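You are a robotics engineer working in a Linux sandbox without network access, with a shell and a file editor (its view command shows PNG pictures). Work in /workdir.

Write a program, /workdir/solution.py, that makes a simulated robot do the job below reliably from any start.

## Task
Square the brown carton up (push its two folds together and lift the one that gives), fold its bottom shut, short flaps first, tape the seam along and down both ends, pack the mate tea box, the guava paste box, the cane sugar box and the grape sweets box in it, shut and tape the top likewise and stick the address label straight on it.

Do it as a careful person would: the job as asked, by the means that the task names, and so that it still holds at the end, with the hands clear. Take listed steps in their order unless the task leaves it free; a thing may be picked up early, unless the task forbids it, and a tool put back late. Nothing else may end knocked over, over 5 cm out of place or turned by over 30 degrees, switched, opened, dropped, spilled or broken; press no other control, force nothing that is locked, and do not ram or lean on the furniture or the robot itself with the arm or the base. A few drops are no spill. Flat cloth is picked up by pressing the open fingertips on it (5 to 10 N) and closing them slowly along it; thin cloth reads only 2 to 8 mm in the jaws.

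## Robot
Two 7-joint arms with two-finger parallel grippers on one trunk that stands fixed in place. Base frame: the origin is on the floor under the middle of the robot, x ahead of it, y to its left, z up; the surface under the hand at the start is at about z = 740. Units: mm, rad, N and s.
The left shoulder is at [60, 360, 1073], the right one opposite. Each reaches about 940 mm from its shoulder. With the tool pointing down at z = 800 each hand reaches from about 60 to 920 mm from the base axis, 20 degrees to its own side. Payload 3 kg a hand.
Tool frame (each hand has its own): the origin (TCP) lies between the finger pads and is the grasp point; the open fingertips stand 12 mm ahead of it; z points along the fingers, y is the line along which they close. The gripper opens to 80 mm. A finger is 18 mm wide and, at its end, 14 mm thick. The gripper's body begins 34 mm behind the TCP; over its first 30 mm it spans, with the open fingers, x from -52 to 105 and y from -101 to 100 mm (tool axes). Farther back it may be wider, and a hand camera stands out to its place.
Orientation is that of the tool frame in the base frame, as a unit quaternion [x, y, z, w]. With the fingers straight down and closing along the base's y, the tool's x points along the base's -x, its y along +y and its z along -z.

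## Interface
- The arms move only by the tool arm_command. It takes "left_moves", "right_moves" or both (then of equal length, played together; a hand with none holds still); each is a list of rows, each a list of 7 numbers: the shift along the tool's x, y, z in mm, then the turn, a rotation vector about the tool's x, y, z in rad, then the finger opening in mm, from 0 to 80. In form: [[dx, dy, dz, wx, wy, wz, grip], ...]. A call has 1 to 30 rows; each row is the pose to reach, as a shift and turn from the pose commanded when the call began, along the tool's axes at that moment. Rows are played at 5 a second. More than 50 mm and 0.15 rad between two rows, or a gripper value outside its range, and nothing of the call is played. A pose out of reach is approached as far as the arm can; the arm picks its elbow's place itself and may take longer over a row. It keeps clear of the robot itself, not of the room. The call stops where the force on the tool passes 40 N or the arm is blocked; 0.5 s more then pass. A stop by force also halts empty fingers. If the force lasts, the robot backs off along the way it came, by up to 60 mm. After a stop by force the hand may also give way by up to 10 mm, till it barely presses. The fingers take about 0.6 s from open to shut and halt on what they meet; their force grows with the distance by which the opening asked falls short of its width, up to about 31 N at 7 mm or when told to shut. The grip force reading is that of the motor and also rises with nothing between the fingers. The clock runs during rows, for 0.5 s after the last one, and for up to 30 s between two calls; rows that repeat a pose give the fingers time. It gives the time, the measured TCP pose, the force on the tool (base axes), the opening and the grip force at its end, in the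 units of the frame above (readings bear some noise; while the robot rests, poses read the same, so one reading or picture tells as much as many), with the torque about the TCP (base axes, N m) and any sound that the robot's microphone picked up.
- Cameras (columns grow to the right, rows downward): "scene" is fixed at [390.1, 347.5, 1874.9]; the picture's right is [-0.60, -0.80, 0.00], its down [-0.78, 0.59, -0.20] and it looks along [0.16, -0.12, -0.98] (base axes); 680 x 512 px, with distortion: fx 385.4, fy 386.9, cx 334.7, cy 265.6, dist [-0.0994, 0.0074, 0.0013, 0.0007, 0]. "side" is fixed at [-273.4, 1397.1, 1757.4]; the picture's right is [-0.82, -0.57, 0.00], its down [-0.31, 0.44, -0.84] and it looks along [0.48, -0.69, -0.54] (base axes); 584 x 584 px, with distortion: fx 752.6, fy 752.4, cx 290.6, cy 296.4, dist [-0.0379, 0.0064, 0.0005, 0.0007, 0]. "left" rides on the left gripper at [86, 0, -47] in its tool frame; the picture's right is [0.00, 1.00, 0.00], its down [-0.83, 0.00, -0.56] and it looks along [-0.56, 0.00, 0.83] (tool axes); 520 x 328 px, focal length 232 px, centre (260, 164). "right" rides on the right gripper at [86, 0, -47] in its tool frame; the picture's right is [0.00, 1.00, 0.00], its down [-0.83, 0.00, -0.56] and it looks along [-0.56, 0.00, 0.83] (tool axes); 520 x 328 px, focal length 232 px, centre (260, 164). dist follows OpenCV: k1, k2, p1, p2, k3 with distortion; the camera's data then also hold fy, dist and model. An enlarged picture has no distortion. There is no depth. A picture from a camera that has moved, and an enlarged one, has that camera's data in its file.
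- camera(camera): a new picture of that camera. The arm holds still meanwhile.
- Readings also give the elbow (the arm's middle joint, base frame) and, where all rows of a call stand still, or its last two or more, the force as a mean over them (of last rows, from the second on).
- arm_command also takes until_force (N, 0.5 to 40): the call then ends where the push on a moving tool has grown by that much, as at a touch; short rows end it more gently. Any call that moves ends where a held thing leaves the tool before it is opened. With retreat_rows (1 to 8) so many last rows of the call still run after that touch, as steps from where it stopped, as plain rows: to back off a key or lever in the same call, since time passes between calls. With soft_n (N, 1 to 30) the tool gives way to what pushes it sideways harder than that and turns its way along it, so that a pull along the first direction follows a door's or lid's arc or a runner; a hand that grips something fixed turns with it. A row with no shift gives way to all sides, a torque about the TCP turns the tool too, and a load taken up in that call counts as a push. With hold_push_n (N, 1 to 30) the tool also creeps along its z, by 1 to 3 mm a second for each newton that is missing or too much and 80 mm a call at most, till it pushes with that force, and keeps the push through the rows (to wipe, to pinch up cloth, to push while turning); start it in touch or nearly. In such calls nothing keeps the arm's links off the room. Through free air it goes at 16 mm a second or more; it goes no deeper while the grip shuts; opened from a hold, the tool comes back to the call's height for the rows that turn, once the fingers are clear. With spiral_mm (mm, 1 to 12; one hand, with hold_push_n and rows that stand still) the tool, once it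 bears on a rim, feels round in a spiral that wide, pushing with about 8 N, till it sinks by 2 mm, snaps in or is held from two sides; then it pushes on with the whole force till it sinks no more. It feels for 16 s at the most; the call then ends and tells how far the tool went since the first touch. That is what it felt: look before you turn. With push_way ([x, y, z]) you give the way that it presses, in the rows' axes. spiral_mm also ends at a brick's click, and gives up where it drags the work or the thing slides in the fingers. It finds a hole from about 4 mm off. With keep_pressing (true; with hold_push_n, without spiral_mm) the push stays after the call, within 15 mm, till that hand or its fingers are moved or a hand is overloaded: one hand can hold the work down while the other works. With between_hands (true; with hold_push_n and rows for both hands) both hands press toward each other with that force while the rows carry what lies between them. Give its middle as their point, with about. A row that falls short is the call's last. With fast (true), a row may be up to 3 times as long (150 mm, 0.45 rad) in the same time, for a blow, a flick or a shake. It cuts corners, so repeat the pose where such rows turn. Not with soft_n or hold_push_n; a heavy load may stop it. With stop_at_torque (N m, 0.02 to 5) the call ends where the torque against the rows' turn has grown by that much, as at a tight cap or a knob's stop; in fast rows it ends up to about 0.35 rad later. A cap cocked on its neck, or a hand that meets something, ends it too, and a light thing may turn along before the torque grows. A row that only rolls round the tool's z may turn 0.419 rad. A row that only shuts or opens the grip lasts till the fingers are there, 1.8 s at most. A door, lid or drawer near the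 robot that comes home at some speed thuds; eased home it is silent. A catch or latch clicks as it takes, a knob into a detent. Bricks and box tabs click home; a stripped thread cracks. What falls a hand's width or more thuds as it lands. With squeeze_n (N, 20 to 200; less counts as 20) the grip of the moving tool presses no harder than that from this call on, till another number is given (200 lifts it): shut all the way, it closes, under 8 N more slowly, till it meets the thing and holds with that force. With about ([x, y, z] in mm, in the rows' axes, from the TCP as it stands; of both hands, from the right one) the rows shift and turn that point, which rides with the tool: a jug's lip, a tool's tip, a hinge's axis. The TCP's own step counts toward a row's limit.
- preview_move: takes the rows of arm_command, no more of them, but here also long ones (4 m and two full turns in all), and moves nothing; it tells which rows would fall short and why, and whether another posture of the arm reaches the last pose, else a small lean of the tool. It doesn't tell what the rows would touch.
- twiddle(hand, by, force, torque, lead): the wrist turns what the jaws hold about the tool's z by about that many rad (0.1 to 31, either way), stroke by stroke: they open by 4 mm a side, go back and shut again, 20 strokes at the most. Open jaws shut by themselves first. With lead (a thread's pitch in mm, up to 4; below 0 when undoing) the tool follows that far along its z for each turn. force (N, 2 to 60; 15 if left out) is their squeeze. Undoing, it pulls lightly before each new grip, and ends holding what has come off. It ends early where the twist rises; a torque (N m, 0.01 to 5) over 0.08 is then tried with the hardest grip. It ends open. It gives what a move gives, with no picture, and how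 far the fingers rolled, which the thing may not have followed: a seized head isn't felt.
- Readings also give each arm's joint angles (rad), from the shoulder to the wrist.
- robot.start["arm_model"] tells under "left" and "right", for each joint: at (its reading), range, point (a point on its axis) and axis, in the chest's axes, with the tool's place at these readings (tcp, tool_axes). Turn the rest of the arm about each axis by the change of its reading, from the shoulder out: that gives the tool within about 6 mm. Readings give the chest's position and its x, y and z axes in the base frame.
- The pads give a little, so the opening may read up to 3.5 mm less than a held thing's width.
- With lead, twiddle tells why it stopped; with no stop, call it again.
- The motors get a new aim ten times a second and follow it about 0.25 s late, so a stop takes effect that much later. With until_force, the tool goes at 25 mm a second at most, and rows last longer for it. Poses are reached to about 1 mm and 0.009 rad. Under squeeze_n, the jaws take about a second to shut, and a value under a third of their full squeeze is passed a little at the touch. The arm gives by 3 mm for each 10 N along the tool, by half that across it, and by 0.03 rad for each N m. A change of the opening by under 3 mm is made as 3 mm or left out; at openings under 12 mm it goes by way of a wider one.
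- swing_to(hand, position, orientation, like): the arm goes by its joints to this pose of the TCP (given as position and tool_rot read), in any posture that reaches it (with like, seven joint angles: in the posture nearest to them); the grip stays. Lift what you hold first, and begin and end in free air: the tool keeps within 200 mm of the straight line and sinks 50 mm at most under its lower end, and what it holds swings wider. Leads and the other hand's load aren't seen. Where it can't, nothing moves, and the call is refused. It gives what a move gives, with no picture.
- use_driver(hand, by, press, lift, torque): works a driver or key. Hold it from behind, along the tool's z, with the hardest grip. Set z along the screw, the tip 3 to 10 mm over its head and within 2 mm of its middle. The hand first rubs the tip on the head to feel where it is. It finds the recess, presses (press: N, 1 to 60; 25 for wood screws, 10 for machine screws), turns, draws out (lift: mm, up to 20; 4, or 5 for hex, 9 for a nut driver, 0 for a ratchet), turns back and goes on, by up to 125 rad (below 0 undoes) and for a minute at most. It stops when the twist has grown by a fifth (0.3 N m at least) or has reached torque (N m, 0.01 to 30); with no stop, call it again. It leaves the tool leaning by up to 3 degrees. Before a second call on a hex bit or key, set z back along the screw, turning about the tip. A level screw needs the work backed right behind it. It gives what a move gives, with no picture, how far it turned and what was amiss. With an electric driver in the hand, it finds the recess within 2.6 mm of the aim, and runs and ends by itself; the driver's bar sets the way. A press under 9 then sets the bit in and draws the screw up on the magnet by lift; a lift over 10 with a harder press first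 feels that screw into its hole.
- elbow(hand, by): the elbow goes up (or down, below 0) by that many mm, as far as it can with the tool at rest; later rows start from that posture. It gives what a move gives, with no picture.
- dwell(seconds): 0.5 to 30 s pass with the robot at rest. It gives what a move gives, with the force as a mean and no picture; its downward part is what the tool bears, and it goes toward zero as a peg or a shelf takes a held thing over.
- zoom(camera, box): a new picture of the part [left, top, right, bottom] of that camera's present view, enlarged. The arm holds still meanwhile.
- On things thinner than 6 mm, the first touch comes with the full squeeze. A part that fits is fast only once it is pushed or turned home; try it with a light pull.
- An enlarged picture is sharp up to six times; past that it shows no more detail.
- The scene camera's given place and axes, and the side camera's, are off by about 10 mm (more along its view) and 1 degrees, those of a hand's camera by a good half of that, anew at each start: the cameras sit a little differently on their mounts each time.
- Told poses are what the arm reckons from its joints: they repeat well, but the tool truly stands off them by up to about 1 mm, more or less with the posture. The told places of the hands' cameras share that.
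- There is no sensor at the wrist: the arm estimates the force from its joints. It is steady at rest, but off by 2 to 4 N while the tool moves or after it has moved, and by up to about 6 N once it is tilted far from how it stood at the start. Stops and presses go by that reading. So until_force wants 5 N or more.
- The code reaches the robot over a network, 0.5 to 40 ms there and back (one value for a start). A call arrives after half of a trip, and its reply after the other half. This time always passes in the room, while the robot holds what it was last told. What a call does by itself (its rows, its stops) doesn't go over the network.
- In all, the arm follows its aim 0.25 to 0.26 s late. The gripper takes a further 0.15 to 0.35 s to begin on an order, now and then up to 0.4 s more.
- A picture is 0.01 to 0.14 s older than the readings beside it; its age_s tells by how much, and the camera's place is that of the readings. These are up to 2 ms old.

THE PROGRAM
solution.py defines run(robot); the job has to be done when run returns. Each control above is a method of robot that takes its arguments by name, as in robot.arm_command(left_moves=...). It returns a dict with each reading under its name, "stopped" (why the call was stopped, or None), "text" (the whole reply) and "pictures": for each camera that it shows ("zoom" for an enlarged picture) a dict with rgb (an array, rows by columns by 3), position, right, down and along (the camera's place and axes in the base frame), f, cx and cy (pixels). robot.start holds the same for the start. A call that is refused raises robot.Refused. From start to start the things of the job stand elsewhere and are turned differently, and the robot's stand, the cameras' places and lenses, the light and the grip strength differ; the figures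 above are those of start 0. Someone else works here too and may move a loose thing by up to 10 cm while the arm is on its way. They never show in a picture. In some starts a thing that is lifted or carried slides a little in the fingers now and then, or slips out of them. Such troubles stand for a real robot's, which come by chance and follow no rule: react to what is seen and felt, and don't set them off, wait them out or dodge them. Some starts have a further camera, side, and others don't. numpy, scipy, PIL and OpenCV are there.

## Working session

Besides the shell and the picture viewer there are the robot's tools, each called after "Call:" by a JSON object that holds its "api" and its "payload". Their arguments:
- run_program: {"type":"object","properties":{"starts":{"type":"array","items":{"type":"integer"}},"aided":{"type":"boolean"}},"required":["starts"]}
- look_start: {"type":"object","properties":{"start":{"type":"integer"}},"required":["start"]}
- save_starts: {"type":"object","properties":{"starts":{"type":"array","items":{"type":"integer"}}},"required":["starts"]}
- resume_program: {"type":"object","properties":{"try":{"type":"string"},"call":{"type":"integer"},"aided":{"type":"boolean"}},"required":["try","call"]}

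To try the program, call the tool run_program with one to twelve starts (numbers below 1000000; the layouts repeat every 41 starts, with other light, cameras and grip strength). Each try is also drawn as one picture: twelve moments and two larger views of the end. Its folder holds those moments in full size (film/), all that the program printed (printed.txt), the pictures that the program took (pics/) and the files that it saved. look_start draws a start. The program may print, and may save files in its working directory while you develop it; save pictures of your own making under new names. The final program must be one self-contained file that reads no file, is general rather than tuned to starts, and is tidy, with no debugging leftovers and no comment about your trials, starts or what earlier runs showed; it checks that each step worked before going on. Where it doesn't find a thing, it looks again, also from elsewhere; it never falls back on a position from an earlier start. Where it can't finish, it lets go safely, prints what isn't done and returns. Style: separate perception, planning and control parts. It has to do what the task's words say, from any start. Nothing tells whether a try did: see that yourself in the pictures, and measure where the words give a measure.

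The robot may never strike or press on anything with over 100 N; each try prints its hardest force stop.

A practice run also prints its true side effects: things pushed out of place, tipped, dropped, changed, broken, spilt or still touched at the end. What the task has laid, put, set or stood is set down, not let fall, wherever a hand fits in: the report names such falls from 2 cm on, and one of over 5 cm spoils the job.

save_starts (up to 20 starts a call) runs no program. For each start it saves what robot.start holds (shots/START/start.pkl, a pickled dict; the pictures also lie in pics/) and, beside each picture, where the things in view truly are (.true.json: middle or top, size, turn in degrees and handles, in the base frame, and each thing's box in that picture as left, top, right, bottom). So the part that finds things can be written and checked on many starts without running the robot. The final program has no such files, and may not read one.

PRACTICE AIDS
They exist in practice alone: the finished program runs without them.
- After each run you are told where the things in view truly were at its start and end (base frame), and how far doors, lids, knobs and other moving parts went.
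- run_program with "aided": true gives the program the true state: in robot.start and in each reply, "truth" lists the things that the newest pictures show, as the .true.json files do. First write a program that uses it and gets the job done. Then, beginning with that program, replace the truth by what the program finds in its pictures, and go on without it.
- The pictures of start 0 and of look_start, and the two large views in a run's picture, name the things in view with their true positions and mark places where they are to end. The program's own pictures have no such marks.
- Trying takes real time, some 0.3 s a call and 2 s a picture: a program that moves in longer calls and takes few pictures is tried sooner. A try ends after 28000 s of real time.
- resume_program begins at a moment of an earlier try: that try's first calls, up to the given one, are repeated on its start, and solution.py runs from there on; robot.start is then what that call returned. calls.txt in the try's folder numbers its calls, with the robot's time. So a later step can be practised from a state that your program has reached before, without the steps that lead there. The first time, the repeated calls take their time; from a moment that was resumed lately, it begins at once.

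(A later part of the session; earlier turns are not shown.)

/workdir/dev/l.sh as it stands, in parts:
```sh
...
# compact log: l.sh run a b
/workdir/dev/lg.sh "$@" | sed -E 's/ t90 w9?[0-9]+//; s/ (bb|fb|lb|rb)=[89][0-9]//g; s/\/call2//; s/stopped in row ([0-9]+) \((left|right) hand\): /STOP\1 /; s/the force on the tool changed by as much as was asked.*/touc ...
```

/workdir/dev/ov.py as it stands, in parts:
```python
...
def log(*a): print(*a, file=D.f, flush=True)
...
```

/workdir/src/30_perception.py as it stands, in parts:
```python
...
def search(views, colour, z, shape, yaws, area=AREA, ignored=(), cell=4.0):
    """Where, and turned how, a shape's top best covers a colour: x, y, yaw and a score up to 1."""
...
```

View /workdir/runs/080_start31/film.png

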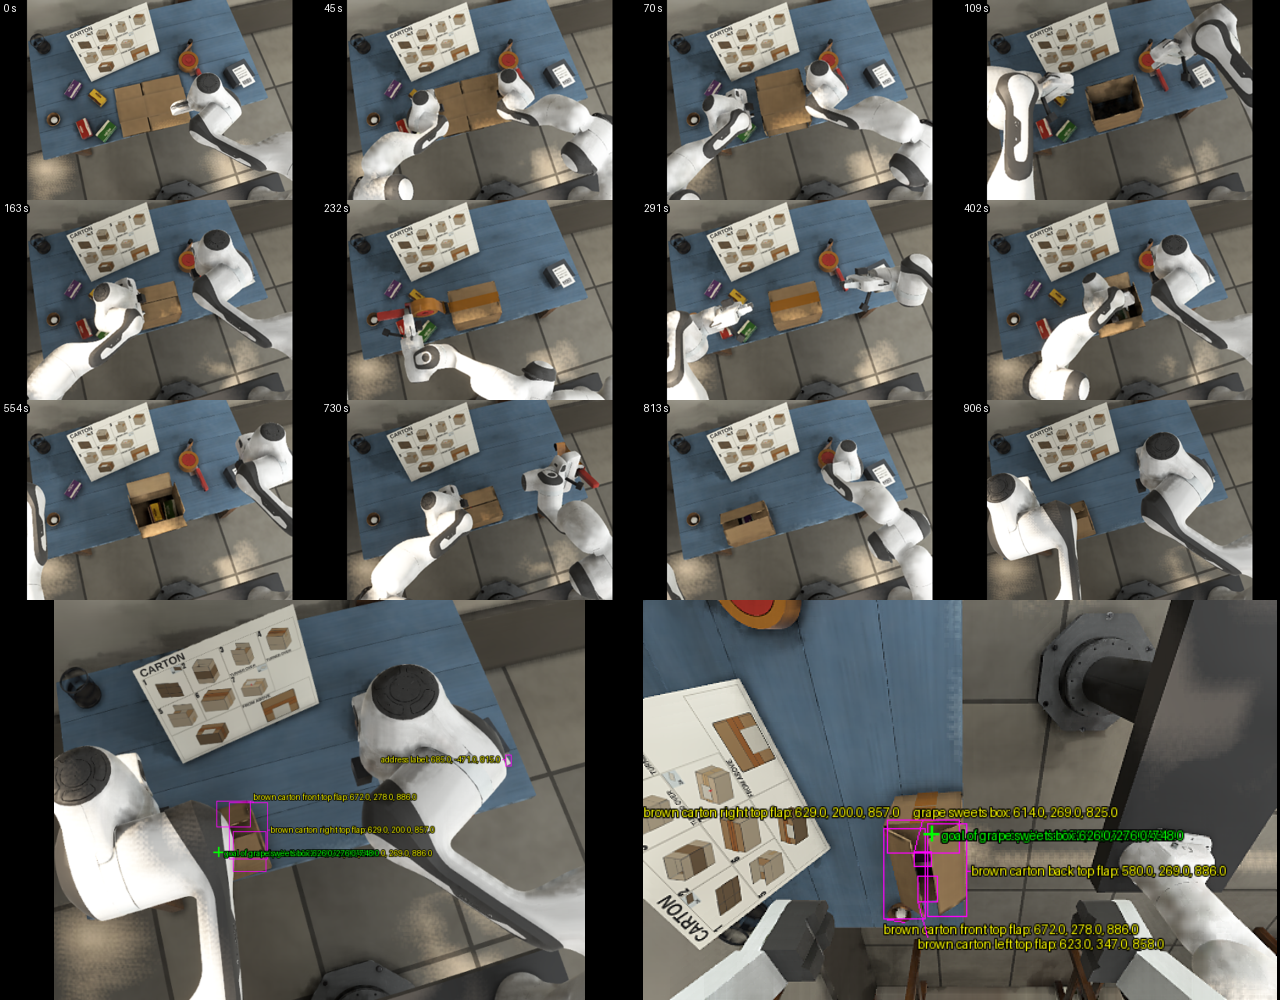

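```bash
cd /workdir; cat > /tmp/a.py <<'E'
import re,glob
out=[]
for f in sorted(glob.glob('runs/0[67]*/log.txt')+glob.glob('runs/08*/log.txt')):
    L=[l for l in open(f) if l.startswith('#') and 'cam' not in l[:12]]
    for i,l in enumerate(L):
        if 'catches/roll' in l and i+3<len(L) and 'lay_tape/roll' in L[i+1] and 'lay_tape/roll' in L[i+2] and 'lay_tape/roll' in L[i+3]:
            F=[[float(x) for x in re.search(r'F\[([^]]*)\]',m)[1].split()] for m in L[i+1:i+4]]
            w=[re.search(r' w(\d+)',m)[1] for m in L[i+1:i+4]]
            out.append((round(F[1][2]-F[0][2],1),round(F[2][2]-F[0][2],1),F[2][1],w,f[5:-8]))
out.sort()
print(len(out)); [print(o) for o in out[:8]+out[-4:]]
print(sorted(o[1] for o in out)[:8], sorted(max(map(int,o[3])) for o in out)[-8:])
E
python3 /tmp/a.py; awk '/== 14/,0' runs/080_start31/log.txt | grep -E "^   carton|SETBACK|look_from" | cut -c1-170 | sed -n 12,34p
```

```text
88
(-1.3, 5.7, 3.7, ['22', '22', '22'], '063_start2')
(-1.2, 14.5, 0.2, ['22', '22', '22'], '079_start65')
(-0.6, 0.6, -7.5, ['23', '23', '30'], '080_start31')
(-0.1, 10.1, -2.4, ['22', '22', '22'], '075_start8')
(0.4, 12.8, -1.9, ['22', '22', '22'], '079_start39')
(0.5, 16.3, 2.4, ['22', '22', '22'], '066_start2')
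(1.6, 13.3, -0.9, ['22', '22', '22'], '080_start40')
(2.9, 11.3, -3.8, ['22', '22', '22'], '075_start17')
(17.2, 14.1, -3.9, ['22', '22', '22'], '066_start3')
(18.0, 13.0, -0.7, ['22', '22', '22'], '075_start19')
(19.4, 13.3, -3.0, ['22', '22', '22'], '080_start47')
(21.5, 12.6, -0.7, ['22', '22', '22'], '080_start40')
[0.6, 5.7, 9.9, 10.1, 10.1, 10.2, 10.5, 10.6] [22, 22, 22, 22, 22, 22, 22, 30]
#513 821s look_from/travel L[ 616  212 1131] F[-0.9  0.4 -2.2] w80 q[-0.5  0.1  0.8  1.8 -0.1  1.3 -1.2] R[ 616 -167 1130] F[-1.5  1.1  0.7] w80 q[ 0.6  0.1 -0.2  1.8 -0.
   carton [620.2 -13.8   4.8] skew 0.2 [90.7 91.5 90.3 90. ] sup 0.06/59 moved [-15.4 -36.3   3.1] err[  -5.3 -287.     0.3] 1.8 | C[702 280 802] y-87 t90 w88 bb=90 bt=53
   carton [609.4 393.   72.1] skew 0.2 [89.  91.5 90.2 90. ] sup 0.14/64 moved [-10.6 -19.    8.3] err[-115.9   39.8    0.3] 69.1 | C[702 280 802] y-87 t90 w88 bb=90 bt=5
#518 824s look_from/travel L[ 676  123 1161] F[-0.3  0.4 -0.4] w80 q[-0.2  0.5  0.8  1.3 -0.4  1.5 -1. ] R[ 676 -257 1160] F[0.1 0.8 1.1] w80 q[ 0.4  0.2 -0.3  1.6 -0.   
   carton [620.2 -13.6  -2.4] skew 0.2 [89.2 94.  90.3 90. ] sup 0.03/55 moved [-15.3 -36.1  -4.2] err[  -5.  -296.6    0.3] -5.4 | C[702 280 802] y-87 t90 w88 bb=90 bt=5
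   carton [647.7 418.3 -84. ] skew 0.2 [89.  91.5 90.2 90. ] sup 0.17/90 moved [19.7 -1.7 -7.7] err[-45.9  62.    0.3] -87.0 | C[702 280 802] y-87 t90 w88 bb=90 bt=53 fb=
#523 828s look_from/travel L[ 555  303 1191] F[-1.  -0.3 -1. ] w80 q[-0.7 -0.3  0.7  2.   0.1  1.4 -1.6] R[ 556  -78 1190] F[-0.9  0.6  1.6] w80 q[ 0.6  0.  -0.1  1.7 -0.
   carton [655.7 -11.2   6.9] skew 0.2 [89.4 91.5 90.4 90. ] sup 0.04/107 moved [ 20.2 -33.7   5.2] err[  30.  -281.7    0.3] 3.9 | C[702 280 802] y-87 t90 w88 bb=90 bt=5
   carton [ 651.1  574.7 -109.2] skew 0.2 [89.  91.5 90.2 90. ] sup 0.18/134 moved [ 19.1  58.7 -20.9] err[-75.9 222.1   0.3] 67.8 | C[702 280 802] y-87 t90 w88 bb=90 bt=
#530 835s look_from/travel L[ 615  214 1131] F[ 0.5 -1.1 -0.6] w80 q[-0.6  0.1  0.9  1.8 -0.1  1.3 -1.2] R[ 616 -168 1130] F[-0.1  0.   1.6] w80 q[ 0.5  0.1 -0.2  1.8 -0.
   carton [618.1 -13.3   3.9] skew 0.2 [90.7 91.5 90.3 90. ] sup 0.06/59 moved [-17.5 -35.8   2.2] err[  -7.3 -287.7    0.3] 0.9 | C[702 280 802] y-87 t90 w88 bb=90 bt=53
   carton [601.4 393.4 127.5] skew 0.2 [89.  91.8 90.2 90. ] sup 0.14/77 moved [-22.6 -18.6  11.8] err[-53.6  52.6   0.3] -55.5 | C[702 280 802] y-87 t90 w88 bb=90 bt=53 
#535 838s look_from/travel L[ 675  124 1161] F[-0.5  1.8 -0.4] w80 q[-0.3  0.5  0.9  1.3 -0.4  1.5 -1. ] R[ 675 -257 1159] F[-0.5  1.   1.2] w80 q[ 0.5  0.2 -0.3  1.6  0.
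   carton [654.3 -11.    2.3] skew 0.2 [89.  91.2 90.3 90. ] sup 0.03/55 moved [ 18.8 -33.5   0.6] err[  29.1 -287.6    0.3] -0.7 | C[702 280 802] y-87 t90 w88 bb=90 bt=5
   carton [637.5 412.  -95.6] skew 0.2 [89.  91.5 90.2 90. ] sup 0.12/87 moved [  9.5  -8.  -19.4] err[-71.8  55.5   0.3] 81.4 | C[702 280 802] y-87 t90 w88 bb=90 bt=53 f
#540 842s look_from/travel L[ 555  304 1191] F[-0.4  0.3 -2.5] w80 q[-0.7 -0.3  0.7  2.   0.1  1.4 -1.6] R[ 555  -78 1190] F[-0.1  0.   2. ] w80 q[ 0.7  0.  -0.1  1.7 -0.
   carton [659.7  11.5   6.7] skew 0.2 [89.  91.5 90.2 90. ] sup 0.02/60 moved [ 24.1 -11.    5. ] err[  33.9 -259.2    0.3] 3.7 | C[702 280 802] y-87 t90 w88 bb=90 bt=53
   carton [638.1 587.2 -77.2] skew 0.2 [89.  91.5 90.2 90. ] sup 0.18/128 moved [ 6.1 71.2 11.1] err[-46.6 232.4   0.3] -80.2 | C[702 280 802] y-87 t90 w88 bb=90 bt=53 fb
#547 850s look_from/travel L[ 616  213 1130] F[-0.3 -0.1 -1.6] w80 q[-0.6  0.1  0.9  1.8 -0.1  1.3 -1.2] R[ 616 -168 1130] F[-0.9  0.1  0.9] w80 q[ 0.6  0.1 -0.2  1.8 -0.
   carton [619.7 -13.3   4.9] skew 0.2 [90.7 91.5 90.3 90. ] sup 0.06/59 moved [-15.8 -35.8   3.2] err[  -5.8 -286.4    0.3] 1.9 | C[702 280 802] y-87 t90 w88 bb=90 bt=53
   carton [608.  397.3  75.5] skew 0.2 [89.  91.5 90.2 90. ] sup 0.14/62 moved [-12.  -18.7   3.8] err[-112.9   42.9    0.3] 72.5 | C[702 280 802] y-87 t90 w88 bb=90 bt=5
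#552 852s look_from/travel L[ 676  122 1161] F[ 0.5  0.1 -0.3] w80 q[-0.3  0.5  0.9  1.3 -0.4  1.5 -1. ] R[ 676 -258 1160] F[-0.3  0.4  2.2] w80 q[ 0.4  0.2 -0.3  1.6 -0.
   carton [647.7 -11.9   2. ] skew 0.2 [89.  91.5 90.3 90. ] sup 0.03/54 moved [ 12.2 -34.4   0.2] err[  22.5 -289.     0.3] -1.0 | C[702 280 802] y-87 t90 w88 bb=90 bt=5
```

```bash
cd /workdir; awk '/== 14/,0' runs/080_start28/log.txt | sed -E 's/q\[[^]]*\]//g; s/ (bb|fb|lb|rb|lt|rt)=[89][0-9]//g; s/ t90 w[0-9]+//; s/ +/ /g; s/; the commanded pose.*//' | grep -v "cam \|preview" | cut -c1-200 | sed -n 12,60p; grep -h "passed its limit" runs/080_start68/log.txt runs/080_start35/log.txt | cut -c1-250
```

```text
#460 709s take_gun/travel R[ 634 -354 1129] F[-1.2 -0.6 -0.3] w50 | C[650 -68 802] y-99 bt=90 ft=90 
#461 711s take_gun/travel R[ 635 -354 816] F[-1.8 2.2 -0.7] w50 | C[650 -68 802] y-99 bt=90 ft=90 
 locate red [ 572.3 -359.4 4.9] score 0.00 sup 0.78/249 red tape gun err[-1.7 -1.4] -0.1
#463 714s tape/take_gun R[ 634 -354 771] F[-0.6 1.9 -0.1] w50 | C[650 -68 802] y-99 bt=90 ft=90 
#464 716s take_gun/grip R[ 634 -354 771] F[-1.9 0.2 1.2] w22 | C[650 -68 802] y-99 bt=90 ft=90 GUN droop 0 dx -2 dz 0 f43
 angle pitch 30 of [30.]
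#465 719s tape/take_gun R[ 562 -361 861] F[-1.4 2.9 -4.8] w22 | C[650 -68 802] y-99 bt=90 ft=90 GUN droop -1 dx -2 dz 0 f43
#467 723s lay_tape/bring R[ 530 -478 949] F[-3.5 2.7 -5.4] w22 | C[650 -68 802] y-99 bt=90 ft=90 GUN droop -0 dx -2 dz 0 f42
#468 727s lay_tape/bring R[ 529 -327 976] F[-2.2 1.5 -4.1] w22 | C[650 -68 802] y-99 bt=90 ft=90 GUN droop -1 dx -1 dz -0 f43
 seat [0. 0. 0.] 1.6
 angle right end 32 of [32.]
#470 729s catches/roll R[ 532 -307 951] F[-1.6 2.2 -5.3] w22 | C[650 -68 802] y-99 bt=90 ft=90 GUN droop -1 dx -1 dz 0 f43
 seat [0. 0. 0.] 1.2
#472 731s catches/roll R[ 535 -292 951] F[-3.5 -7.6 -2.4] w22 | C[650 -68 802] y-99 bt=90 ft=90 GUN droop -1 dx -1 dz 0 f43 heard: rip
#473 733s catches/roll R[ 535 -289 986] F[-3.5 -6.6 -4.7] w22 | C[650 -68 802] y-99 bt=90 ft=90 GUN droop -1 dx -1 dz -0 f43 heard: rip
#474 735s catches/roll R[ 534 -300 989] F[-1.6 2.4 -4.3] w22 | C[650 -68 802] y-99 bt=90 ft=90 GUN droop -1 dx -1 dz 0 f43
#475 740s lay_tape/roll R[ 548 -206 1054] F[-1.6 0.7 -4.9] w22 | C[650 -68 802] y-99 bt=90 ft=90 GUN droop -1 dx -1 dz -0 f43
#476 742s lay_tape/roll R[ 551 -192 1051] F[-0.5 0.1 4.7] w22 | C[650 -68 802] y-99 bt=90 ft=90 GUN droop -1 dx -1 dz -0 f43 heard: rip
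#477 744s lay_tape/roll R[ 559 -146 1047] F[-1.6 0. 8.6] w22 | C[650 -68 802] y-99 bt=90 ft=90 GUN droop -1 dx -1 dz 0 f43 heard: rip
#478 746s lay_tape/release_carton L[583 9 940] F[ 2.8 1. -2.7] w72 | C[650 -68 802] y-99 bt=90 ft=90 GUN droop -1 dx -1 dz -0 f43
#479 748s travel/rise L[ 583 8 1139] F[ 2. 0.4 -0.7] w72 | C[650 -68 802] y-99 bt=90 ft=90 GUN droop -1 dx -1 dz -0 f43
#481 751s park/travel L[ 440 570 1138] F[ 0.4 -0.2 -0.5] w72 | C[650 -68 802] y-99 bt=90 ft=90 GUN droop -1 dx -1 dz -0 f43
#482 755s lay_tape/roll R[ 578 -29 1054] F[-0.6 -0.7 9.6] w22 | C[650 -68 802] y-99 bt=90 ft=90 GUN droop -1 dx -1 dz 0 f43 heard: rip, rip, rip
#483 759s lay_tape/roll R[ 595 77 1052] F[-2.9 0.8 8.9] w22 | C[650 -68 802] y-99 bt=90 ft=90 GUN droop -1 dx -1 dz -0 f43 heard: rip, rip
#484 763s lay_tape/roll R[ 609 169 1007] F[-1.4 2. 1.8] w22 | C[650 -68 802] y-99 bt=90 ft=90 GUN droop -1 dx -1 dz 0 f43
#485 767s lay_tape/roll R[619 232 944] F[-0.9 2.4 -5. ] w22 | C[650 -68 802] y-99 bt=90 ft=90 GUN droop -1 dx -1 dz 0 f43
 angle left end -75 of [-75.]
#486 769s lay_tape/roll R[620 233 926] F[-1.2 0.7 -4.8] w22 | C[650 -68 802] y-99 bt=90 ft=90 GUN droop -1 dx -1 dz -0 f43
#488 772s hold_carton/travel L[ 574 -55 1138] F[0.6 0.6 1. ] w72 | C[650 -68 802] y-99 bt=90 ft=90 GUN droop -1 dx -1 dz 0 f43
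#489 774s hold_carton/travel L[574 -55 936] F[0.8 0.3 0. ] w72 | C[650 -68 802] y-99 bt=90 ft=90 GUN droop -1 dx -1 dz 1 f43
#490 776s lay_tape/hold_carton L[574 -55 878] F[-0.3 0.6 -0.5] w72 | C[650 -68 802] y-99 bt=90 ft=90 GUN droop -1 dx -1 dz 1 f43
#491 778s lay_tape/hold_carton L[574 -55 877] F[-4.9 2.7 10.1] w72 | C[650 -68 802] y-99 bt=90 ft=90 GUN droop -1 dx -1 dz 0 f43
 seat [0. 0. 0.] 1.5
 MOVED mate tea box [553.0, -124.0, 766.0] [552.0, -128.0, 766.0] 168.0
#493 780s lay_tape/roll R[615 223 929] F[ 2.4 13. -4.2] w22 | C[650 -68 802] y-99 bt=90 ft=90 GUN droop -0 dx -1 dz 0 f43 heard: rip
#494 781s lay_tape/roll R[615 223 894] F[-0.2 11.5 -3. ] w22 | C[650 -68 802] y-99 bt=90 ft=90 GUN droop -1 dx -1 dz 0 f43 heard: rip
#495 783s lay_tape/roll R[619 230 901] F[-2. 1.1 -4.4] w22 | C[650 -68 802] y-99 bt=90 ft=90 GUN droop -1 dx -1 dz 1 f43
#496 784s lay_tape/release_carton L[574 -55 942] F[ 1.2 -0.9 -2.1] w72 | C[650 -68 802] y-99 bt=90 ft=90 GUN droop -1 dx -1 dz 0 f43
#497 786s travel/rise L[ 573 -55 1139] F[ 1.4 0.1 -0.2] w72 | C[650 -68 802] y-99 bt=90 ft=90 GUN droop -1 dx -1 dz 1 f43
#499 790s park/travel L[ 440 570 1138] F[ 0.4 -1.4 -1.7] w72 | C[650 -68 802] y-99 bt=90 ft=90 GUN droop -1 dx -0 dz 1 f42
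#500 796s lay_tape/roll R[ 577 -26 1110] F[-2. 3.3 -5.1] w22 | C[650 -68 802] y-99 bt=90 ft=90 GUN droop -1 dx -1 dz 0 f44 heard: snap
 seat [0. 0. 0.] 1.3
#503 802s put_gun_back/bring R[ 603 -316 1032] F[-2.9 2.5 -4.3] w22 | C[649 -71 802] y-99 bt=90 ft=90 GUN droop -1 dx -1 dz 0 f43
#504 806s put_gun_back/bring R[ 562 -361 905] F[-2.8 1.4 -3.5] w22 | C[649 -71 802] y-99 bt=90 ft=90 GUN droop -1 dx -1 dz 0 f42
#505 809s tape/put_gun_back R[ 612 -356 808] F[-1.9 1.8 -5.1] w22 | C[649 -71 802] y-99 bt=90 ft=90 GUN droop -1 dx -1 dz 1 f43
#506 812s tape/put_gun_back R[ 635 -355 771] F[-1.8 -0.8 -1.8] w22 | C[649 -71 802] y-99 bt=90 ft=90 GUN droop -1 dx -1 dz 0 f43
#507 814s put_gun_back/grip R[ 635 -355 769] F[ 1.6 1.1 -0.3] w50 | C[649 -71 802] y-99 bt=90 ft=90 
#508 815s tape/put_gun_back R[ 636 -354 820] F[-0.2 1.6 -1.3] w50 | C[649 -71 802] y-99 bt=90 ft=90 
#509 817s travel/rise L[ 440 570 1138] F[ 0.6 -1.4 0.8] w72 R[ 635 -353 1130] F[-1.1 2.2 0.8] w50 | C[649 -71 802] y-99 bt=90 ft=90 
#54 66s square/push_folds L[737 189 868] F[2.2 1.6 1.3] w30 R[449 123 863] F[-1.9 -0.8 -0.2] w30 | C[562 114 799] y14 t30 w88  stopped in row 4 (right hand): the force on the tool passed its limit at 40 N (the readings are from after the stop); the c
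#55 65s square/push_folds L[520 116 870] F[-1.8 -0.2  0.9] w30 R[ 644 -140  873] F[-0.2 -1.1  1. ] w29 | C[597  35 802] y-65 t31 w93  stopped in row 2 (left hand): the force on the tool passed its limit at 40 N (the readings are from after the stop);
```

```bash
cd /workdir; wc -l src/*.py; ls runs | tail -15; cat dev/mk.sh
```

```text
    30 src/00_head.py
   107 src/10_geometry.py
   181 src/20_shapes.py
   269 src/30_perception.py
   194 src/32_finders.py
   170 src/40_planning.py
   460 src/42_moves.py
   152 src/50_control.py
   109 src/52_mover.py
   706 src/60_job.py
  2378 total
079_start40
079_start58
079_start65
080_start26
080_start28
080_start29
080_start31
080_start35
080_start37
080_start38
080_start40
080_start41
080_start47
080_start68
080_start77
#!/bin/bash
# mk.sh -> final solution.py from src/ ; mk.sh ov.py -> with dev overlays. R=run K=step resumes; L=last step; M=max setbacks
cd /workdir; cat src/*.py > solution.py; for f in "$@"; do cat dev/$f >> solution.py; done
[ -n "$F" ] && echo "FIRST=$F" >> solution.py; [ -n "$L" ] && echo "LAST=$L" >> solution.py; [ -n "$M" ] && echo "MAX_SETBACKS=$M" >> solution.py
[ -n "$C" ] && echo "MID=$C" >> solution.py
if [ -n "$R" ]; then python3 - "$(ls runs/${R}/states.pkl | head -1)" <<'P'
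import sys,pickle,base64,zlib,os
S=pickle.load(open(sys.argv[1],'rb')); k=int(os.environ['K'])
open('solution.py','a').write('RESUME=%r\n'%base64.b64encode(S[k]).decode())
print('resume',sys.argv[1].split('/')[1],'call',pickle.loads(zlib.decompress(S[k]))['n'])
P
fi
python3 -m py_compile solution.py && echo built $(wc -l < solution.py)
```

```bash
cd /workdir; cat src/60_job.py | head -560
```

```text
# ======================================================================== the job

def expect(condition, otherwise):
    if not condition:
        raise Setback(otherwise)


def together(stages):
    """Turn a list of poses for both hands into a path for each hand."""
    return {hand: [stage[hand] for stage in stages] for hand in stages[0]}


def both(opening):
    return dict.fromkeys(HANDS, opening)


@contextmanager
def on_setback(undo, *arguments):
    """Undo a piece of work that fails, before the failure is passed on."""
    try:
        yield
    except Setback:
        with suppress(Setback):
            undo(*arguments)
        raise


class Lookout:
    """Takes the hands' cameras to where they see things, and keeps what is known about them."""

    def __init__(self, arms, mover, room):
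        self.arms, self.mover, self.room = arms, mover, room
        self.lenses = {hand: Lens() for hand in HANDS}
        self.carton = None
        self.views = []          # those in which the carton was last found
        self.doubts = {}

    def finder(self, name):
        if name in BOXES:
            return partial(find_box, name=name, gun=self.room.things['gun'])
        return find_gun if name == 'gun' else find_label

    def look(self, *hands):
        return [View(*self.arms.picture(hand), self.arms.width(hand), self.lenses[hand]) for hand in hands]

    def look_from(self, poses):
        self.mover.travel({hand: [pose] for hand, pose in poses.items()}, dict.fromkeys(poses, 80))
        return self.look(*poses)

    def seek(self, what, finder, place, hands=HANDS):
        """Look at a place until a finder finds its thing, from other sides if need be; returns it and the views."""
        views = []
        for dx, dy, dz in ((0, 0, 0), (60, -90, 30), (-60, 90, 60)):
            x, y = np.clip(place[0] + dx, 520, 720), np.clip(place[1] + dy, -420, 420)
            views += self.look_from({hand: watching(hand, x, y, self.mover.height + dz) for hand in hands})
            found = finder(views)
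            if found is not None:
                return found, views
        raise Setback(f'the {what} is not to be seen')

    def survey(self):
        self.mover.rise(*HANDS)
        views = []
        for poses in zip(*map(survey_poses, HANDS)):
            self.arms.move(dict(zip(HANDS, poses)), 240, 41, both(80), settle=1)
            views += self.look(*HANDS)
        for lens in self.lenses.values():
            learn_colour_cast([view for view in views if view.lens is lens])
        expect(learn_mounts(views, list(self.lenses.values())) > 60, 'the views share too little to check the cameras')
        self.carton = find_flat_carton(views) or self.seek('carton', find_flat_carton, (620, 0))[0]
        for name in ('gun', 'label', *BOXES):
            pose, hand = self.finder(name)(views), 'left' if name in BOXES else 'right'
            if pose is None:
                pose, _ = self.seek(name, self.finder(name), (640, 280 * SIDE[hand]), [hand])
            self.room.things[name] = pose
        self.room.top, self.room.relief = map_table(views, self.room.shapes() + self.carton.shape(), Room.CELL)

    def see_carton(self, *guesses, hands=HANDS):
        """Find the carton in one of some states; by default in the one in which it was last seen."""
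        guesses = guesses or (self.carton,)
        self.mover.height = max(Mover.CRUISE, *(outline(guess.shape(), 2)[:, 2].max() + 165 for guess in guesses))
        finder = lambda views: find_carton(views, *guesses)
        self.carton, self.views = self.seek('carton', finder, guesses[0].frame[:2, 3], hands)
        return self.carton

    def see_thing(self, name, hand):
        """Find a loose thing; one that lies far from where it was is looked at again from there."""
        for _ in range(2):
            last = self.room.things[name]
            place = outline(placed(last, own_shape(name)), 2).mean(0)[:2] - (20, 90 * SIDE[hand])
            self.room.things[name], _ = self.seek(name, self.finder(name), place, [hand])
            if apart(last, self.room.things[name])[0] < 50:
                break
        return self.room.things[name]

    def see_inside(self):
        x, y = self.carton.frame[:2, 3]
        view, _ = self.look_from({'left': peering_pose(self.carton, self.mover.height),
                                  'right': watching('right', x, y - 170, self.mover.height)})
        view.adapt(inside_points(self.carton))
        return [view]

    def confirm_carton(self, *hands, tolerance=7):
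        carton, found = fit_carton(self.look(*hands), self.carton, (8, 5, 3))
        self._confirm('carton', self.carton.frame, carton.frame, found, tolerance)

    def confirm_thing(self, name, hand, colour, shape):
        self._confirm(name, self.room.things[name], *self._glance(name, hand, colour, shape), 7)

    def still_there(self, name, hand, colour, shape):
        pose, found = self._glance(name, hand, colour, shape)
        return found.support > 0.4 and apart(pose, self.room.things[name])[0] < 15

    def _glance(self, name, hand, colour, shape):
        expected = self.room.things[name]
        return locate(self.look(hand), colour, shape, expected[2, 3], place_of(expected), (20, 14, 8, 5, 3, 3))

    def _confirm(self, name, expected, seen, found, tolerance):
        """Object to a thing that a last close look misses, unless a second search has found it there again."""
        doubted = self.doubts.pop(name, None)
        if found.support > 0.4 and apart(seen, expected)[0] < tolerance:
            return
        if doubted is None or apart(doubted, expected)[0] > 4:
            self.doubts[name] = expected
            raise Setback(f'the {name} seems to have been moved')


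class Job:
    """The steps of the job. Each can be tried again after a setback, and checks what it has done."""

    def __init__(self, robot):
        self.arms, self.room = Arms(robot), Room()
        self.mover = Mover(self.arms, self.room)
        self.eyes = Lookout(self.arms, self.mover, self.room)
        self.spot = None                 # where the carton stands for the work
        self.outcomes = []               # the states in which the present step may leave the carton
        self.gun_home = None             # while the gun is out: where it belongs
        self.gun_pitch = None            # and how steeply it was lifted
        self.box_home = None             # while a box is in the hand: its name and where it was grasped
        self.failed_grasps = []          # on boxes, for the arm or the fingers meeting something
        self.lifted = set()              # the boxes that have been in the hand
        self.balked = set()              # and those that have been taken out again for not going down
        self.first_end = -1              # the end of the carton at which the first box lies
        self.stack = CARTON_FLOOR        # the height of what lies in the carton's middle
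        self.label_side = None           # while the label is in the hand: the side of that hand's camera

    @property
    def carton(self):
        return self.eyes.carton

    def steps(self):
        def closing(end):
            return [(f'shutting the {end}', self.shut), (f'taping the {end}', self.tape),
                    ('putting the tape gun back', self.tidy_gun)]

        return [('finding the things', self.survey), ('squaring the carton', self.square),
                ('standing the carton on its top', self.stand_up), *closing('bottom'),
                ('laying the carton down', self.tip_over), ('standing the carton on its bottom', self.stand_up),
                ('opening the top', self.spread),
                *[(f'packing the {name}', partial(self.pack, name)) for name in BOXES],
                *closing('top'), ('sticking the label on', self.label)]

    def attempt(self, name, step):
        """Try a step till it works; returns whether it has."""
        self.outcomes = []
        for tries in range(8):
            try:
                if tries:
                    self.take_stock()
                step()
                return True
            except Setback as setback:
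                print(f'{name}: {setback}')
                self.stand_back()
        return False

    def stand_back(self):
        for hand in ['left'] if self.holds_gun() else HANDS:
            with suppress(Setback):
                self.arms.work({hand: raised(self.arms.aim[hand], 40)})
                self.mover.rise(hand)

    def free_hands(self):
        return ['left'] if self.label_side else HANDS

    def empty_hands(self):
        self.put_gun_back()
        self.put_box_back()

    def take_stock(self):
        self.empty_hands()
        if self.carton is not None:
            self.eyes.see_carton(self.carton, *self.outcomes, hands=self.free_hands())

    def survey(self):
        self.eyes.survey()
        self.spot = plan_spot(self.room, self.mover.models)

    # ---- the carton

    def square(self):
        if self.carton.skew > -25:
            return
        plan = plan_squaring(self.eyes.see_carton(), self.room)
        if plan.clearance(self.room) < 0 and self.carton.skew == FLAT:
            self.drag(plan_drag(self.carton, self.room))
            plan = plan_squaring(self.carton, self.room)
        self.mover.travel({hand: plan.path(hand) for hand in HANDS}, both(plan.OPENING))
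        self.eyes.confirm_carton(*HANDS)
        self.outcomes = [plan.result(skew) for skew in (-10, -30, -50, -70)]
        with on_setback(self.mover.part):
            self.push_folds(plan)
        expect(self.eyes.see_carton(*self.outcomes, self.carton).skew > -25, 'the carton has not stayed open')

    def push_folds(self, plan):
        arms = self.arms
        arms.move(plan.hover(5), speed=60)
        arms.work(plan.hover(0), speed=6, settle=1)
        rest = arms.force(plan.leading) - arms.force(plan.trailing)

        def correction(wanted):
            line = unit(arms.aim[plan.leading][:3, 3] - arms.aim[plan.trailing][:3, 3])
            return 0.45 * (wanted - (arms.force(plan.leading) - arms.force(plan.trailing) - rest) @ line / 2)

        press = 0.0
        while self.carton.skew == FLAT and correction(31) > 0.7:
            press += min(correction(31), 5.5)
            expect(press < 24, 'the fingers have missed the folds')
            arms.work(plan.poses(*plan.beginning, press), speed=8, settle=1)
        for *stage, push in plan.stages:
            press += np.clip(correction(push), -6, 2) if push else 0
            arms.work(plan.poses(*stage, press), settle=1)
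        arms.wait(5)
        arms.work(together([plan.poses(*stage, press) for stage in plan.RETURN] + plan.leaving(press)))

    def drag(self, shift):
        """Slide the flat carton under the fingertips of one hand."""
        arms, hand = self.arms, 'left' if self.carton.frame[1, 3] > 0 else 'right'
        over = fingertips(pointing_down(90 * SIDE[hand]), (*self.carton.frame[:2, 3], TABLE + 16))
        self.mover.travel({hand: [raised(over, 40), shifted(over, shift)]}, {hand: 80})
        self.eyes.confirm_carton(hand)
        arms.move({hand: over})
        arms.work({hand: at_height(over, TABLE + TIP + 2 * BOARD - 3.5)}, speed=15, settle=1)
        arms.work({hand: shifted(arms.aim[hand], shift)})
        arms.work({hand: raised(arms.aim[hand], 30)})
        self.eyes.see_carton(self.carton.moved(*shift))

    def stands_at_spot(self):
        distance, angle = apart(self.carton.ground, planar(*self.spot))
        return self.carton.standing and distance < 30 and angle < 8

    def stand_up(self):
        if self.stands_at_spot():
            return
        arms = self.arms
        plan = plan_stand_up(self.carton, self.spot, self.room, self.mover.models)
        hand, ready = plan.hand, backed(plan.grasp, 55)

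        def let_go():
            arms.grip({hand: 30}, settle=2)
            arms.work({hand: backed(arms.aim[hand], 50)}, speed=80)

        self.mover.park(HANDS[hand == 'left'])
        self.mover.travel({hand: [ready, plan.grasp] + plan.path}, {hand: 50})
        self.eyes.confirm_carton(*HANDS, tolerance=12)
        self.outcomes = [plan.goal]
        with on_setback(let_go):
            arms.move({hand: plan.grasp}, speed=50, settle=1)
            arms.grip({hand: 0}, squeeze_n=200)
            with on_setback(lambda: arms.width(hand) > 1 and self.mover.retreat(hand, [plan.grasp] + plan.path)):
                arms.work({hand: plan.path[:-1]}, speed=90, spin=25)
                arms.work({hand: plan.path[-1]}, speed=25, settle=1)
        let_go()
        self.eyes.see_carton(*self.outcomes, self.carton)
        expect(self.stands_at_spot(), 'the carton is not standing in its place')

    def straighten(self):
        """Slide the standing carton back to its spot, if it has been pushed away from there."""
        distance, angle = apart(self.carton.ground, planar(*self.spot))
        if distance > 45 or angle > 10:
            self.slide_to(self.spot)

    def slide_to(self, place):
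        """The hands end square to the end walls, which a skewed carton has at an angle."""
        goal = self.carton.moved(*(place - place_of(self.carton.ground)))
        self.carry_between_hands(sliding_hands, [self.carton.frame, goal.frame @ planar(0, 0, goal.skew)], goal)

    def shut(self):
        self.straighten()
        self.fold_short_flaps()
        self.fold_long_flaps()

    def fold_short_flaps(self):
        arms, carton = self.arms, self.carton
        first = min(*carton.flaps[2:], 0)
        folding = [short_flap_poses(carton, angle) for angle in (first, *range(15, 151, 15))]
        ready = short_flap_poses(carton, first, 25)
        self.mover.travel(together([ready] + folding[::3]), both(0))
        self.eyes.confirm_carton(*HANDS)
        self.outcomes = [replace(carton, skew=0.0, flaps=(*carton.flaps[:2], 88, 88))]
        arms.move(short_flap_poses(carton, first, 4), speed=60)
        arms.work(together(folding), speed=32)
        arms.wait(10)
        arms.work(together(folding[:5:-1] + [short_flap_poses(carton, 78, 25)]), speed=45)
        self.eyes.see_carton(*self.outcomes)

    def fold_long_flaps(self):
        arms, carton = self.arms, self.carton
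        first = min(*carton.flaps[:2], 0) - 1
        angles = [first, *(angle for angle in (-40, -25, -10) if angle > first), 10, 20, 30, 50, 70, 88]
        folding = [long_flap_poses(carton, angle) for angle in angles]
        self.mover.travel(together([long_flap_poses(carton, first, 10)] + folding[::2]), both(80))
        self.eyes.confirm_carton(*HANDS)
        self.outcomes = [replace(carton, flaps=(angle, angle, 90, 90)) for angle in (first / 2, 0)]
        expect(not arms.move(together(folding), until_force=20, speed=35), 'the long flaps jam on the short ones')
        arms.wait(4)
        arms.work(together([long_flap_poses(carton, 60, 4), long_flap_poses(carton, 30, 8)]), speed=60)
        self.eyes.see_carton(replace(carton, flaps=(50, 50, 90, 90)))

    def hold_carton(self, along, lean):
        """Press both long flaps down with the left hand."""
        poses = [holding_pose(self.carton, along, lean, height) for height in (62, 4, -3)]
        self.mover.travel({'left': poses}, {'left': HOLDING_OPENING})
        self.arms.work({'left': poses[1]})
        self.arms.work({'left': poses[2]}, speed=15, settle=1)

    def release_carton(self):
        self.arms.work({'left': raised(self.arms.aim['left'], 70)}, speed=60)
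        self.mover.park('left')

    def tip_over(self):
        if self.carton.standing:
            self.carry_between_hands(tipping_hands, *plan_tipping(self.carton))
            expect(not self.carton.standing, 'the carton is still upside down')

    def carry_between_hands(self, hands, frames, goal):
        """Take the carton through some frames; `hands` gives the hands' poses for a frame and a gap."""
        arms, start = self.arms, self.carton.frame
        path = [hands(pose, -6) for pose in frames]
        leaving = [hands(frames[-1], gap) for gap in (8, 40)]
        self.mover.travel(together([hands(start, 50)] + path[::3] + leaving[1:]), both(SQUEEZING_OPENING))
        self.eyes.confirm_carton(*HANDS)
        self.outcomes = [goal]
        with on_setback(self.mover.part):
            arms.move(hands(start, 6), speed=80)
            arms.work(hands(start, -6), speed=15, settle=1)
            arms.work(together(path[:-1]), speed=70, spin=25)
            arms.work(path[-1], speed=20, spin=10, settle=1)
            arms.work(together(leaving), speed=50)
        self.eyes.see_carton(goal, self.carton)

    def spread(self):
        arms, carton = self.arms, self.carton
        bending = [spreading_poses(carton, angle) for angle in (0, 20, 40, 60, 80, 92)]
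        ready = spreading_poses(carton, 0, 10)
        above = {hand: raised(pose, 50) for hand, pose in ready.items()}
        self.mover.travel(together([above] + bending[::2]), both(80))
        self.eyes.confirm_carton(*HANDS)
        self.outcomes = [replace(carton, flaps=(angle, angle, 0, 0)) for angle in (-52, -26)]
        arms.move(ready, speed=50)
        arms.work(together(bending))
        arms.wait(8)
        arms.work(together(bending[:1:-1] + [spreading_poses(carton, 30)]), speed=60)
        expect(max(self.eyes.see_carton(*self.outcomes).flaps[:2]) < -35, 'the flaps do not stay open')

    # ---- the tape

    def tape(self):
        if is_taped(self.eyes.views, self.carton):
            return
        self.straighten()
        if not can_tape(self.carton, self.mover.models['right']):
            self.slide_to(self.spot - (0, 0, 2))
            expect(can_tape(self.carton, self.mover.models['right']), "the carton is out of the tape gun's reach")
        self.hold_carton(60, 25)
        self.eyes.see_carton(replace(self.carton, flaps=SHUT), hands=['right'])
        with on_setback(self.withdraw_gun):
            self.take_gun()
            self.lay_tape()
        self.put_gun_back()
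        self.eyes.see_carton()
        expect(is_taped(self.eyes.views, self.carton), 'the tape does not run along the seam and down both ends')

    def tidy_gun(self):
        """See to it that the gun lies where it was first taken from."""
        def at_home():
            distance, angle = apart(self.eyes.see_thing('gun', 'right'), self.gun_home)
            return distance < 25 and angle < 12

        if self.gun_home is not None and not at_home():
            self.take_gun()
            self.put_gun_back()
            self.eyes.see_carton()
            expect(at_home(), 'the tape gun is not back in its place')
        self.gun_home = None

    def holds_gun(self):
        return self.gun_home is not None and self.arms.holds('right', GUN_HANDLE_WIDTH)

    def gun_seat(self):
        return find_gun_seat(*self.eyes.look('right'), self.arms.pose('right'))

    def take_gun(self):
        arms, gun = self.arms, self.eyes.see_thing('gun', 'right')
        grasp = gun_grasp(gun, self.room, self.carton.shape())
        self.mover.travel({'right': [backed(grasp, 45), grasp] + lifting_path(gun)}, {'right': 50})
        self.eyes.confirm_thing('gun', 'right', 'red', gun_red_shape())
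        expect(not arms.move({'right': grasp}, settle=1, until_force=15), 'the fingers do not get round the handle')
        arms.grip({'right': 0}, squeeze_n=200)
        self.gun_home = gun if self.gun_home is None else self.gun_home
        self.gun_pitch = self.gun_angle('pitch', lambda pitch: lifting_path(gun, pitch)[1:])
        arms.work({'right': lifting_path(gun, self.gun_pitch)}, speed=50, spin=15, settle=1)
        expect(self.holds_gun(), 'the tape gun is not in the hand')

    def gun_angle(self, kind, path_for):
        """The most suitable angle of the gun for which there is room and reach."""
        angles = gun_angles(kind, self.arms.strength('right'))
        for angle in angles[:-1]:
            points = hand_points(path_for(angle), GUN_HANDLE_WIDTH)
            if (min(self.room.clearance(points, ['gun']), points[:, 2].min() - TABLE) > 5
                    and self.arms.can_follow({'right': path_for(angle)})):
                return angle
        return angles[-1]

    def put_gun_back(self):
        """A gun that hangs by its tail can only be laid down from upright, which leaves it the other way round."""
        if not self.holds_gun():
            return
        arms, seat, gun, pitch = self.arms, self.gun_seat(), self.gun_home, self.gun_pitch
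        if seat[0, 3] > 0:
            gun, pitch = gun @ planar(*2 * outline(gun_shape())[:, :2].mean(0), 180), 75
        grasp = gun_grasp(gun, self.room, self.carton.shape()) @ seat
        path = [pose @ seat for pose in lifting_path(gun, pitch, 5)[::-1]]
        self.mover.bring('right', 'gun', inverse(GUN_GRIP @ seat), [raised(path[0], 40)] + path + [grasp],
                         self.carton.shape())
        arms.work({'right': path}, speed=50, spin=15)
        arms.move({'right': raised(grasp, -1)}, speed=20, spin=10, until_force=12)
        arms.grip({'right': 50}, settle=2)
        self.room.things['gun'] = gun
        arms.work({'right': backed(arms.aim['right'], 50)}, speed=80)

    def withdraw_gun(self):
        self.release_carton()
        if self.holds_gun():
            tool = self.arms.aim['right']
            outward = unit((carry(tool @ inverse(GUN_GRIP), GUN_ROLLER) - self.carton.frame[:3, 3]) * (0, 1, 1))
            self.arms.work({'right': [shifted(tool, 20 * outward), shifted(tool, 20 * outward + 60 * Z)]})

    def lay_tape(self):
        """One strip: up the right end, along the seam and down the left end."""
        arms, carton, end = self.arms, self.carton, HALF_LONG
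        lift = 0.0

        def checked_seat():
            found = self.gun_seat()
            expect(max(apart(found, np.eye(4))) < 8, 'the tape gun has shifted in the fingers')
            return found

        def poses(*stations):
            return [raised(taping_pose(carton, *station), lift) @ seat for station in stations]

        def roll(*stations, speed=30):
            arms.work({'right': poses(*stations)}, speed=speed, spin=30, settle=1)

        def catches(slant, depth):
            arms.sounds.clear()
            roll((-end - 20, -45, slant), speed=50)
            checked_seat()
            roll((-end - 2 + depth, -45, slant), speed=15)
            roll((-end - 1 + depth, -35, slant), (-end + 1 + depth, -9, slant))
            roll((-end - 13, -7, slant))
            return any('rip' in sound for sound in arms.sounds)

        self.mover.height = carton.crease + 275
        self.mover.bring('right', 'gun', inverse(GUN_GRIP), taping_course(carton), carton.shape())
        seat = checked_seat()
        slant = self.gun_angle('right end', lambda s: poses((-end - 20, -45, s), (-end, -45, s), (-end, -7, s)))
        expect(catches(slant, 0) or catches(slant, 5), 'the tape does not catch on the carton')
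        roll((-end - 12, 11, slant / 2 + 9), (-end - 4, 17, 15), (-end + 8, 17, 5))
        free = arms.force('right')[2]
        roll((-end + 8, 8, 0), speed=15)
        lift = np.clip((arms.force('right')[2] - free - 16) / 3, -6, 8)
        roll((-end + 70, 8, 5))
        self.release_carton()
        roll((5, 8, -5), (55, 8, -10), (end - 9, 8, -20), speed=35)
        roll((end - 6, 11, -45), (end - 4, 14, -60), (end + 10, 14, -68), (end + 16, 6, -75))
        lift = 0.0
        slant = self.gun_angle('left end', lambda s: poses((end + 17, -14, s), (end + 18, -48, s)))
        roll((end + 17, -14, slant))
        self.hold_carton(0, 0)
        checked_seat()
        roll((end + 2, -14, slant), speed=15)
        roll((end + 2, -48, slant))
        roll((end + 18, -48, slant + 3))
        self.release_carton()
        roll((end + 30, -30, -60), (end + 30, 60, -50), (0, 70, -20), speed=80)

    # ---- the boxes

    def pack(self, name):
        """The first box goes to one end of the carton, the others are stacked in its middle."""
        first = name == next(iter(BOXES))
        self.straighten()
        fallen_in = name in self.lifted and shows_inside(self.eyes.see_inside(), name, self.carton)
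        if not fallen_in:
            self.put_in(name, self.take_box(name), first)
        for _ in range(3):
            self.eyes.see_carton()
            views = self.eyes.see_inside()
            expect(shows_inside(views, name, self.carton), f'the {name} is not in the carton')
            box = find_box_inside(views, name, self.carton, self.stack) if first or fallen_in else None
            if box is None or not self.rearrange(name, box, first):
                break
        del self.room.things[name]
        if not first and (box is None or abs(box[1, 3]) < 45):
            self.stack += BOXES[name][1][2]

    def roll_for(self, first):
        """A box on the carton's floor is put down by a hand that is rolled toward the first box's end, or from it."""
        return self.first_end * (25 if first else -7 if self.stack == CARTON_FLOOR else 0)

    def way_to_box(self, name):
        """A box that has fallen on its side, or lies where the hand has no room, is pushed first."""
        arms, room, arm = self.arms, self.room, self.mover.models['left']
        for _ in range(4):
            box = self.eyes.see_thing(name, 'left')
            path = lies_flat(box) and plan_box_pick(name, box, room, self.carton, arm, self.failed_grasps)
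            if path:
                return path
            path = plan_box_push(name, room, self.carton, arm)
            self.mover.travel({'left': path}, {'left': 0}, self.carton.shape())
            expect(not arms.move({'left': path[1]}, until_force=8), f'the {name} is not where it was seen')
            arms.work({'left': path[2]}, speed=10, settle=1)
            arms.work({'left': path[3:]})
        raise Setback(f'there is no room to grasp the {name}')

    def take_box(self, name):
        arms, size = self.arms, BOXES[name][1]
        path = self.way_to_box(name)
        grasp = path[1]
        self.mover.travel({'left': path}, {'left': 80}, self.carton.shape())
        self.eyes.confirm_thing(name, 'left', 'other', [block(size)])
        with on_setback(self.failed_grasps.append, grasp):
            expect(not arms.move({'left': grasp}, settle=1, until_force=15), f'the fingers do not get round the {name}')
        arms.grip_gently('left', size[1])
        with on_setback(arms.grip, {'left': 80}):
            expect(arms.holds('left', size[1]), f'the fingers have missed the {name}')
        self.lifted.add(name)
        self.box_home = name, grasp
        arms.work({'left': raised(grasp, 45)}, speed=60)
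        expect(arms.holds('left', size[1]), f'the {name} has not come up with the hand')
        return grasp

    def put_in(self, name, grasp, first):
        arms, size = self.arms, BOXES[name][1]
        in_hand = box_in_hand(self.room.things[name], grasp)
        path = packing_path(self.carton, name, in_hand, self.roll_for(first), self.stack)
        self.mover.bring('left', name, in_hand, path, self.carton.shape())
        with on_setback(self.mover.retreat, 'left', path):
            if self.reach_down(path) and name not in self.balked:
```

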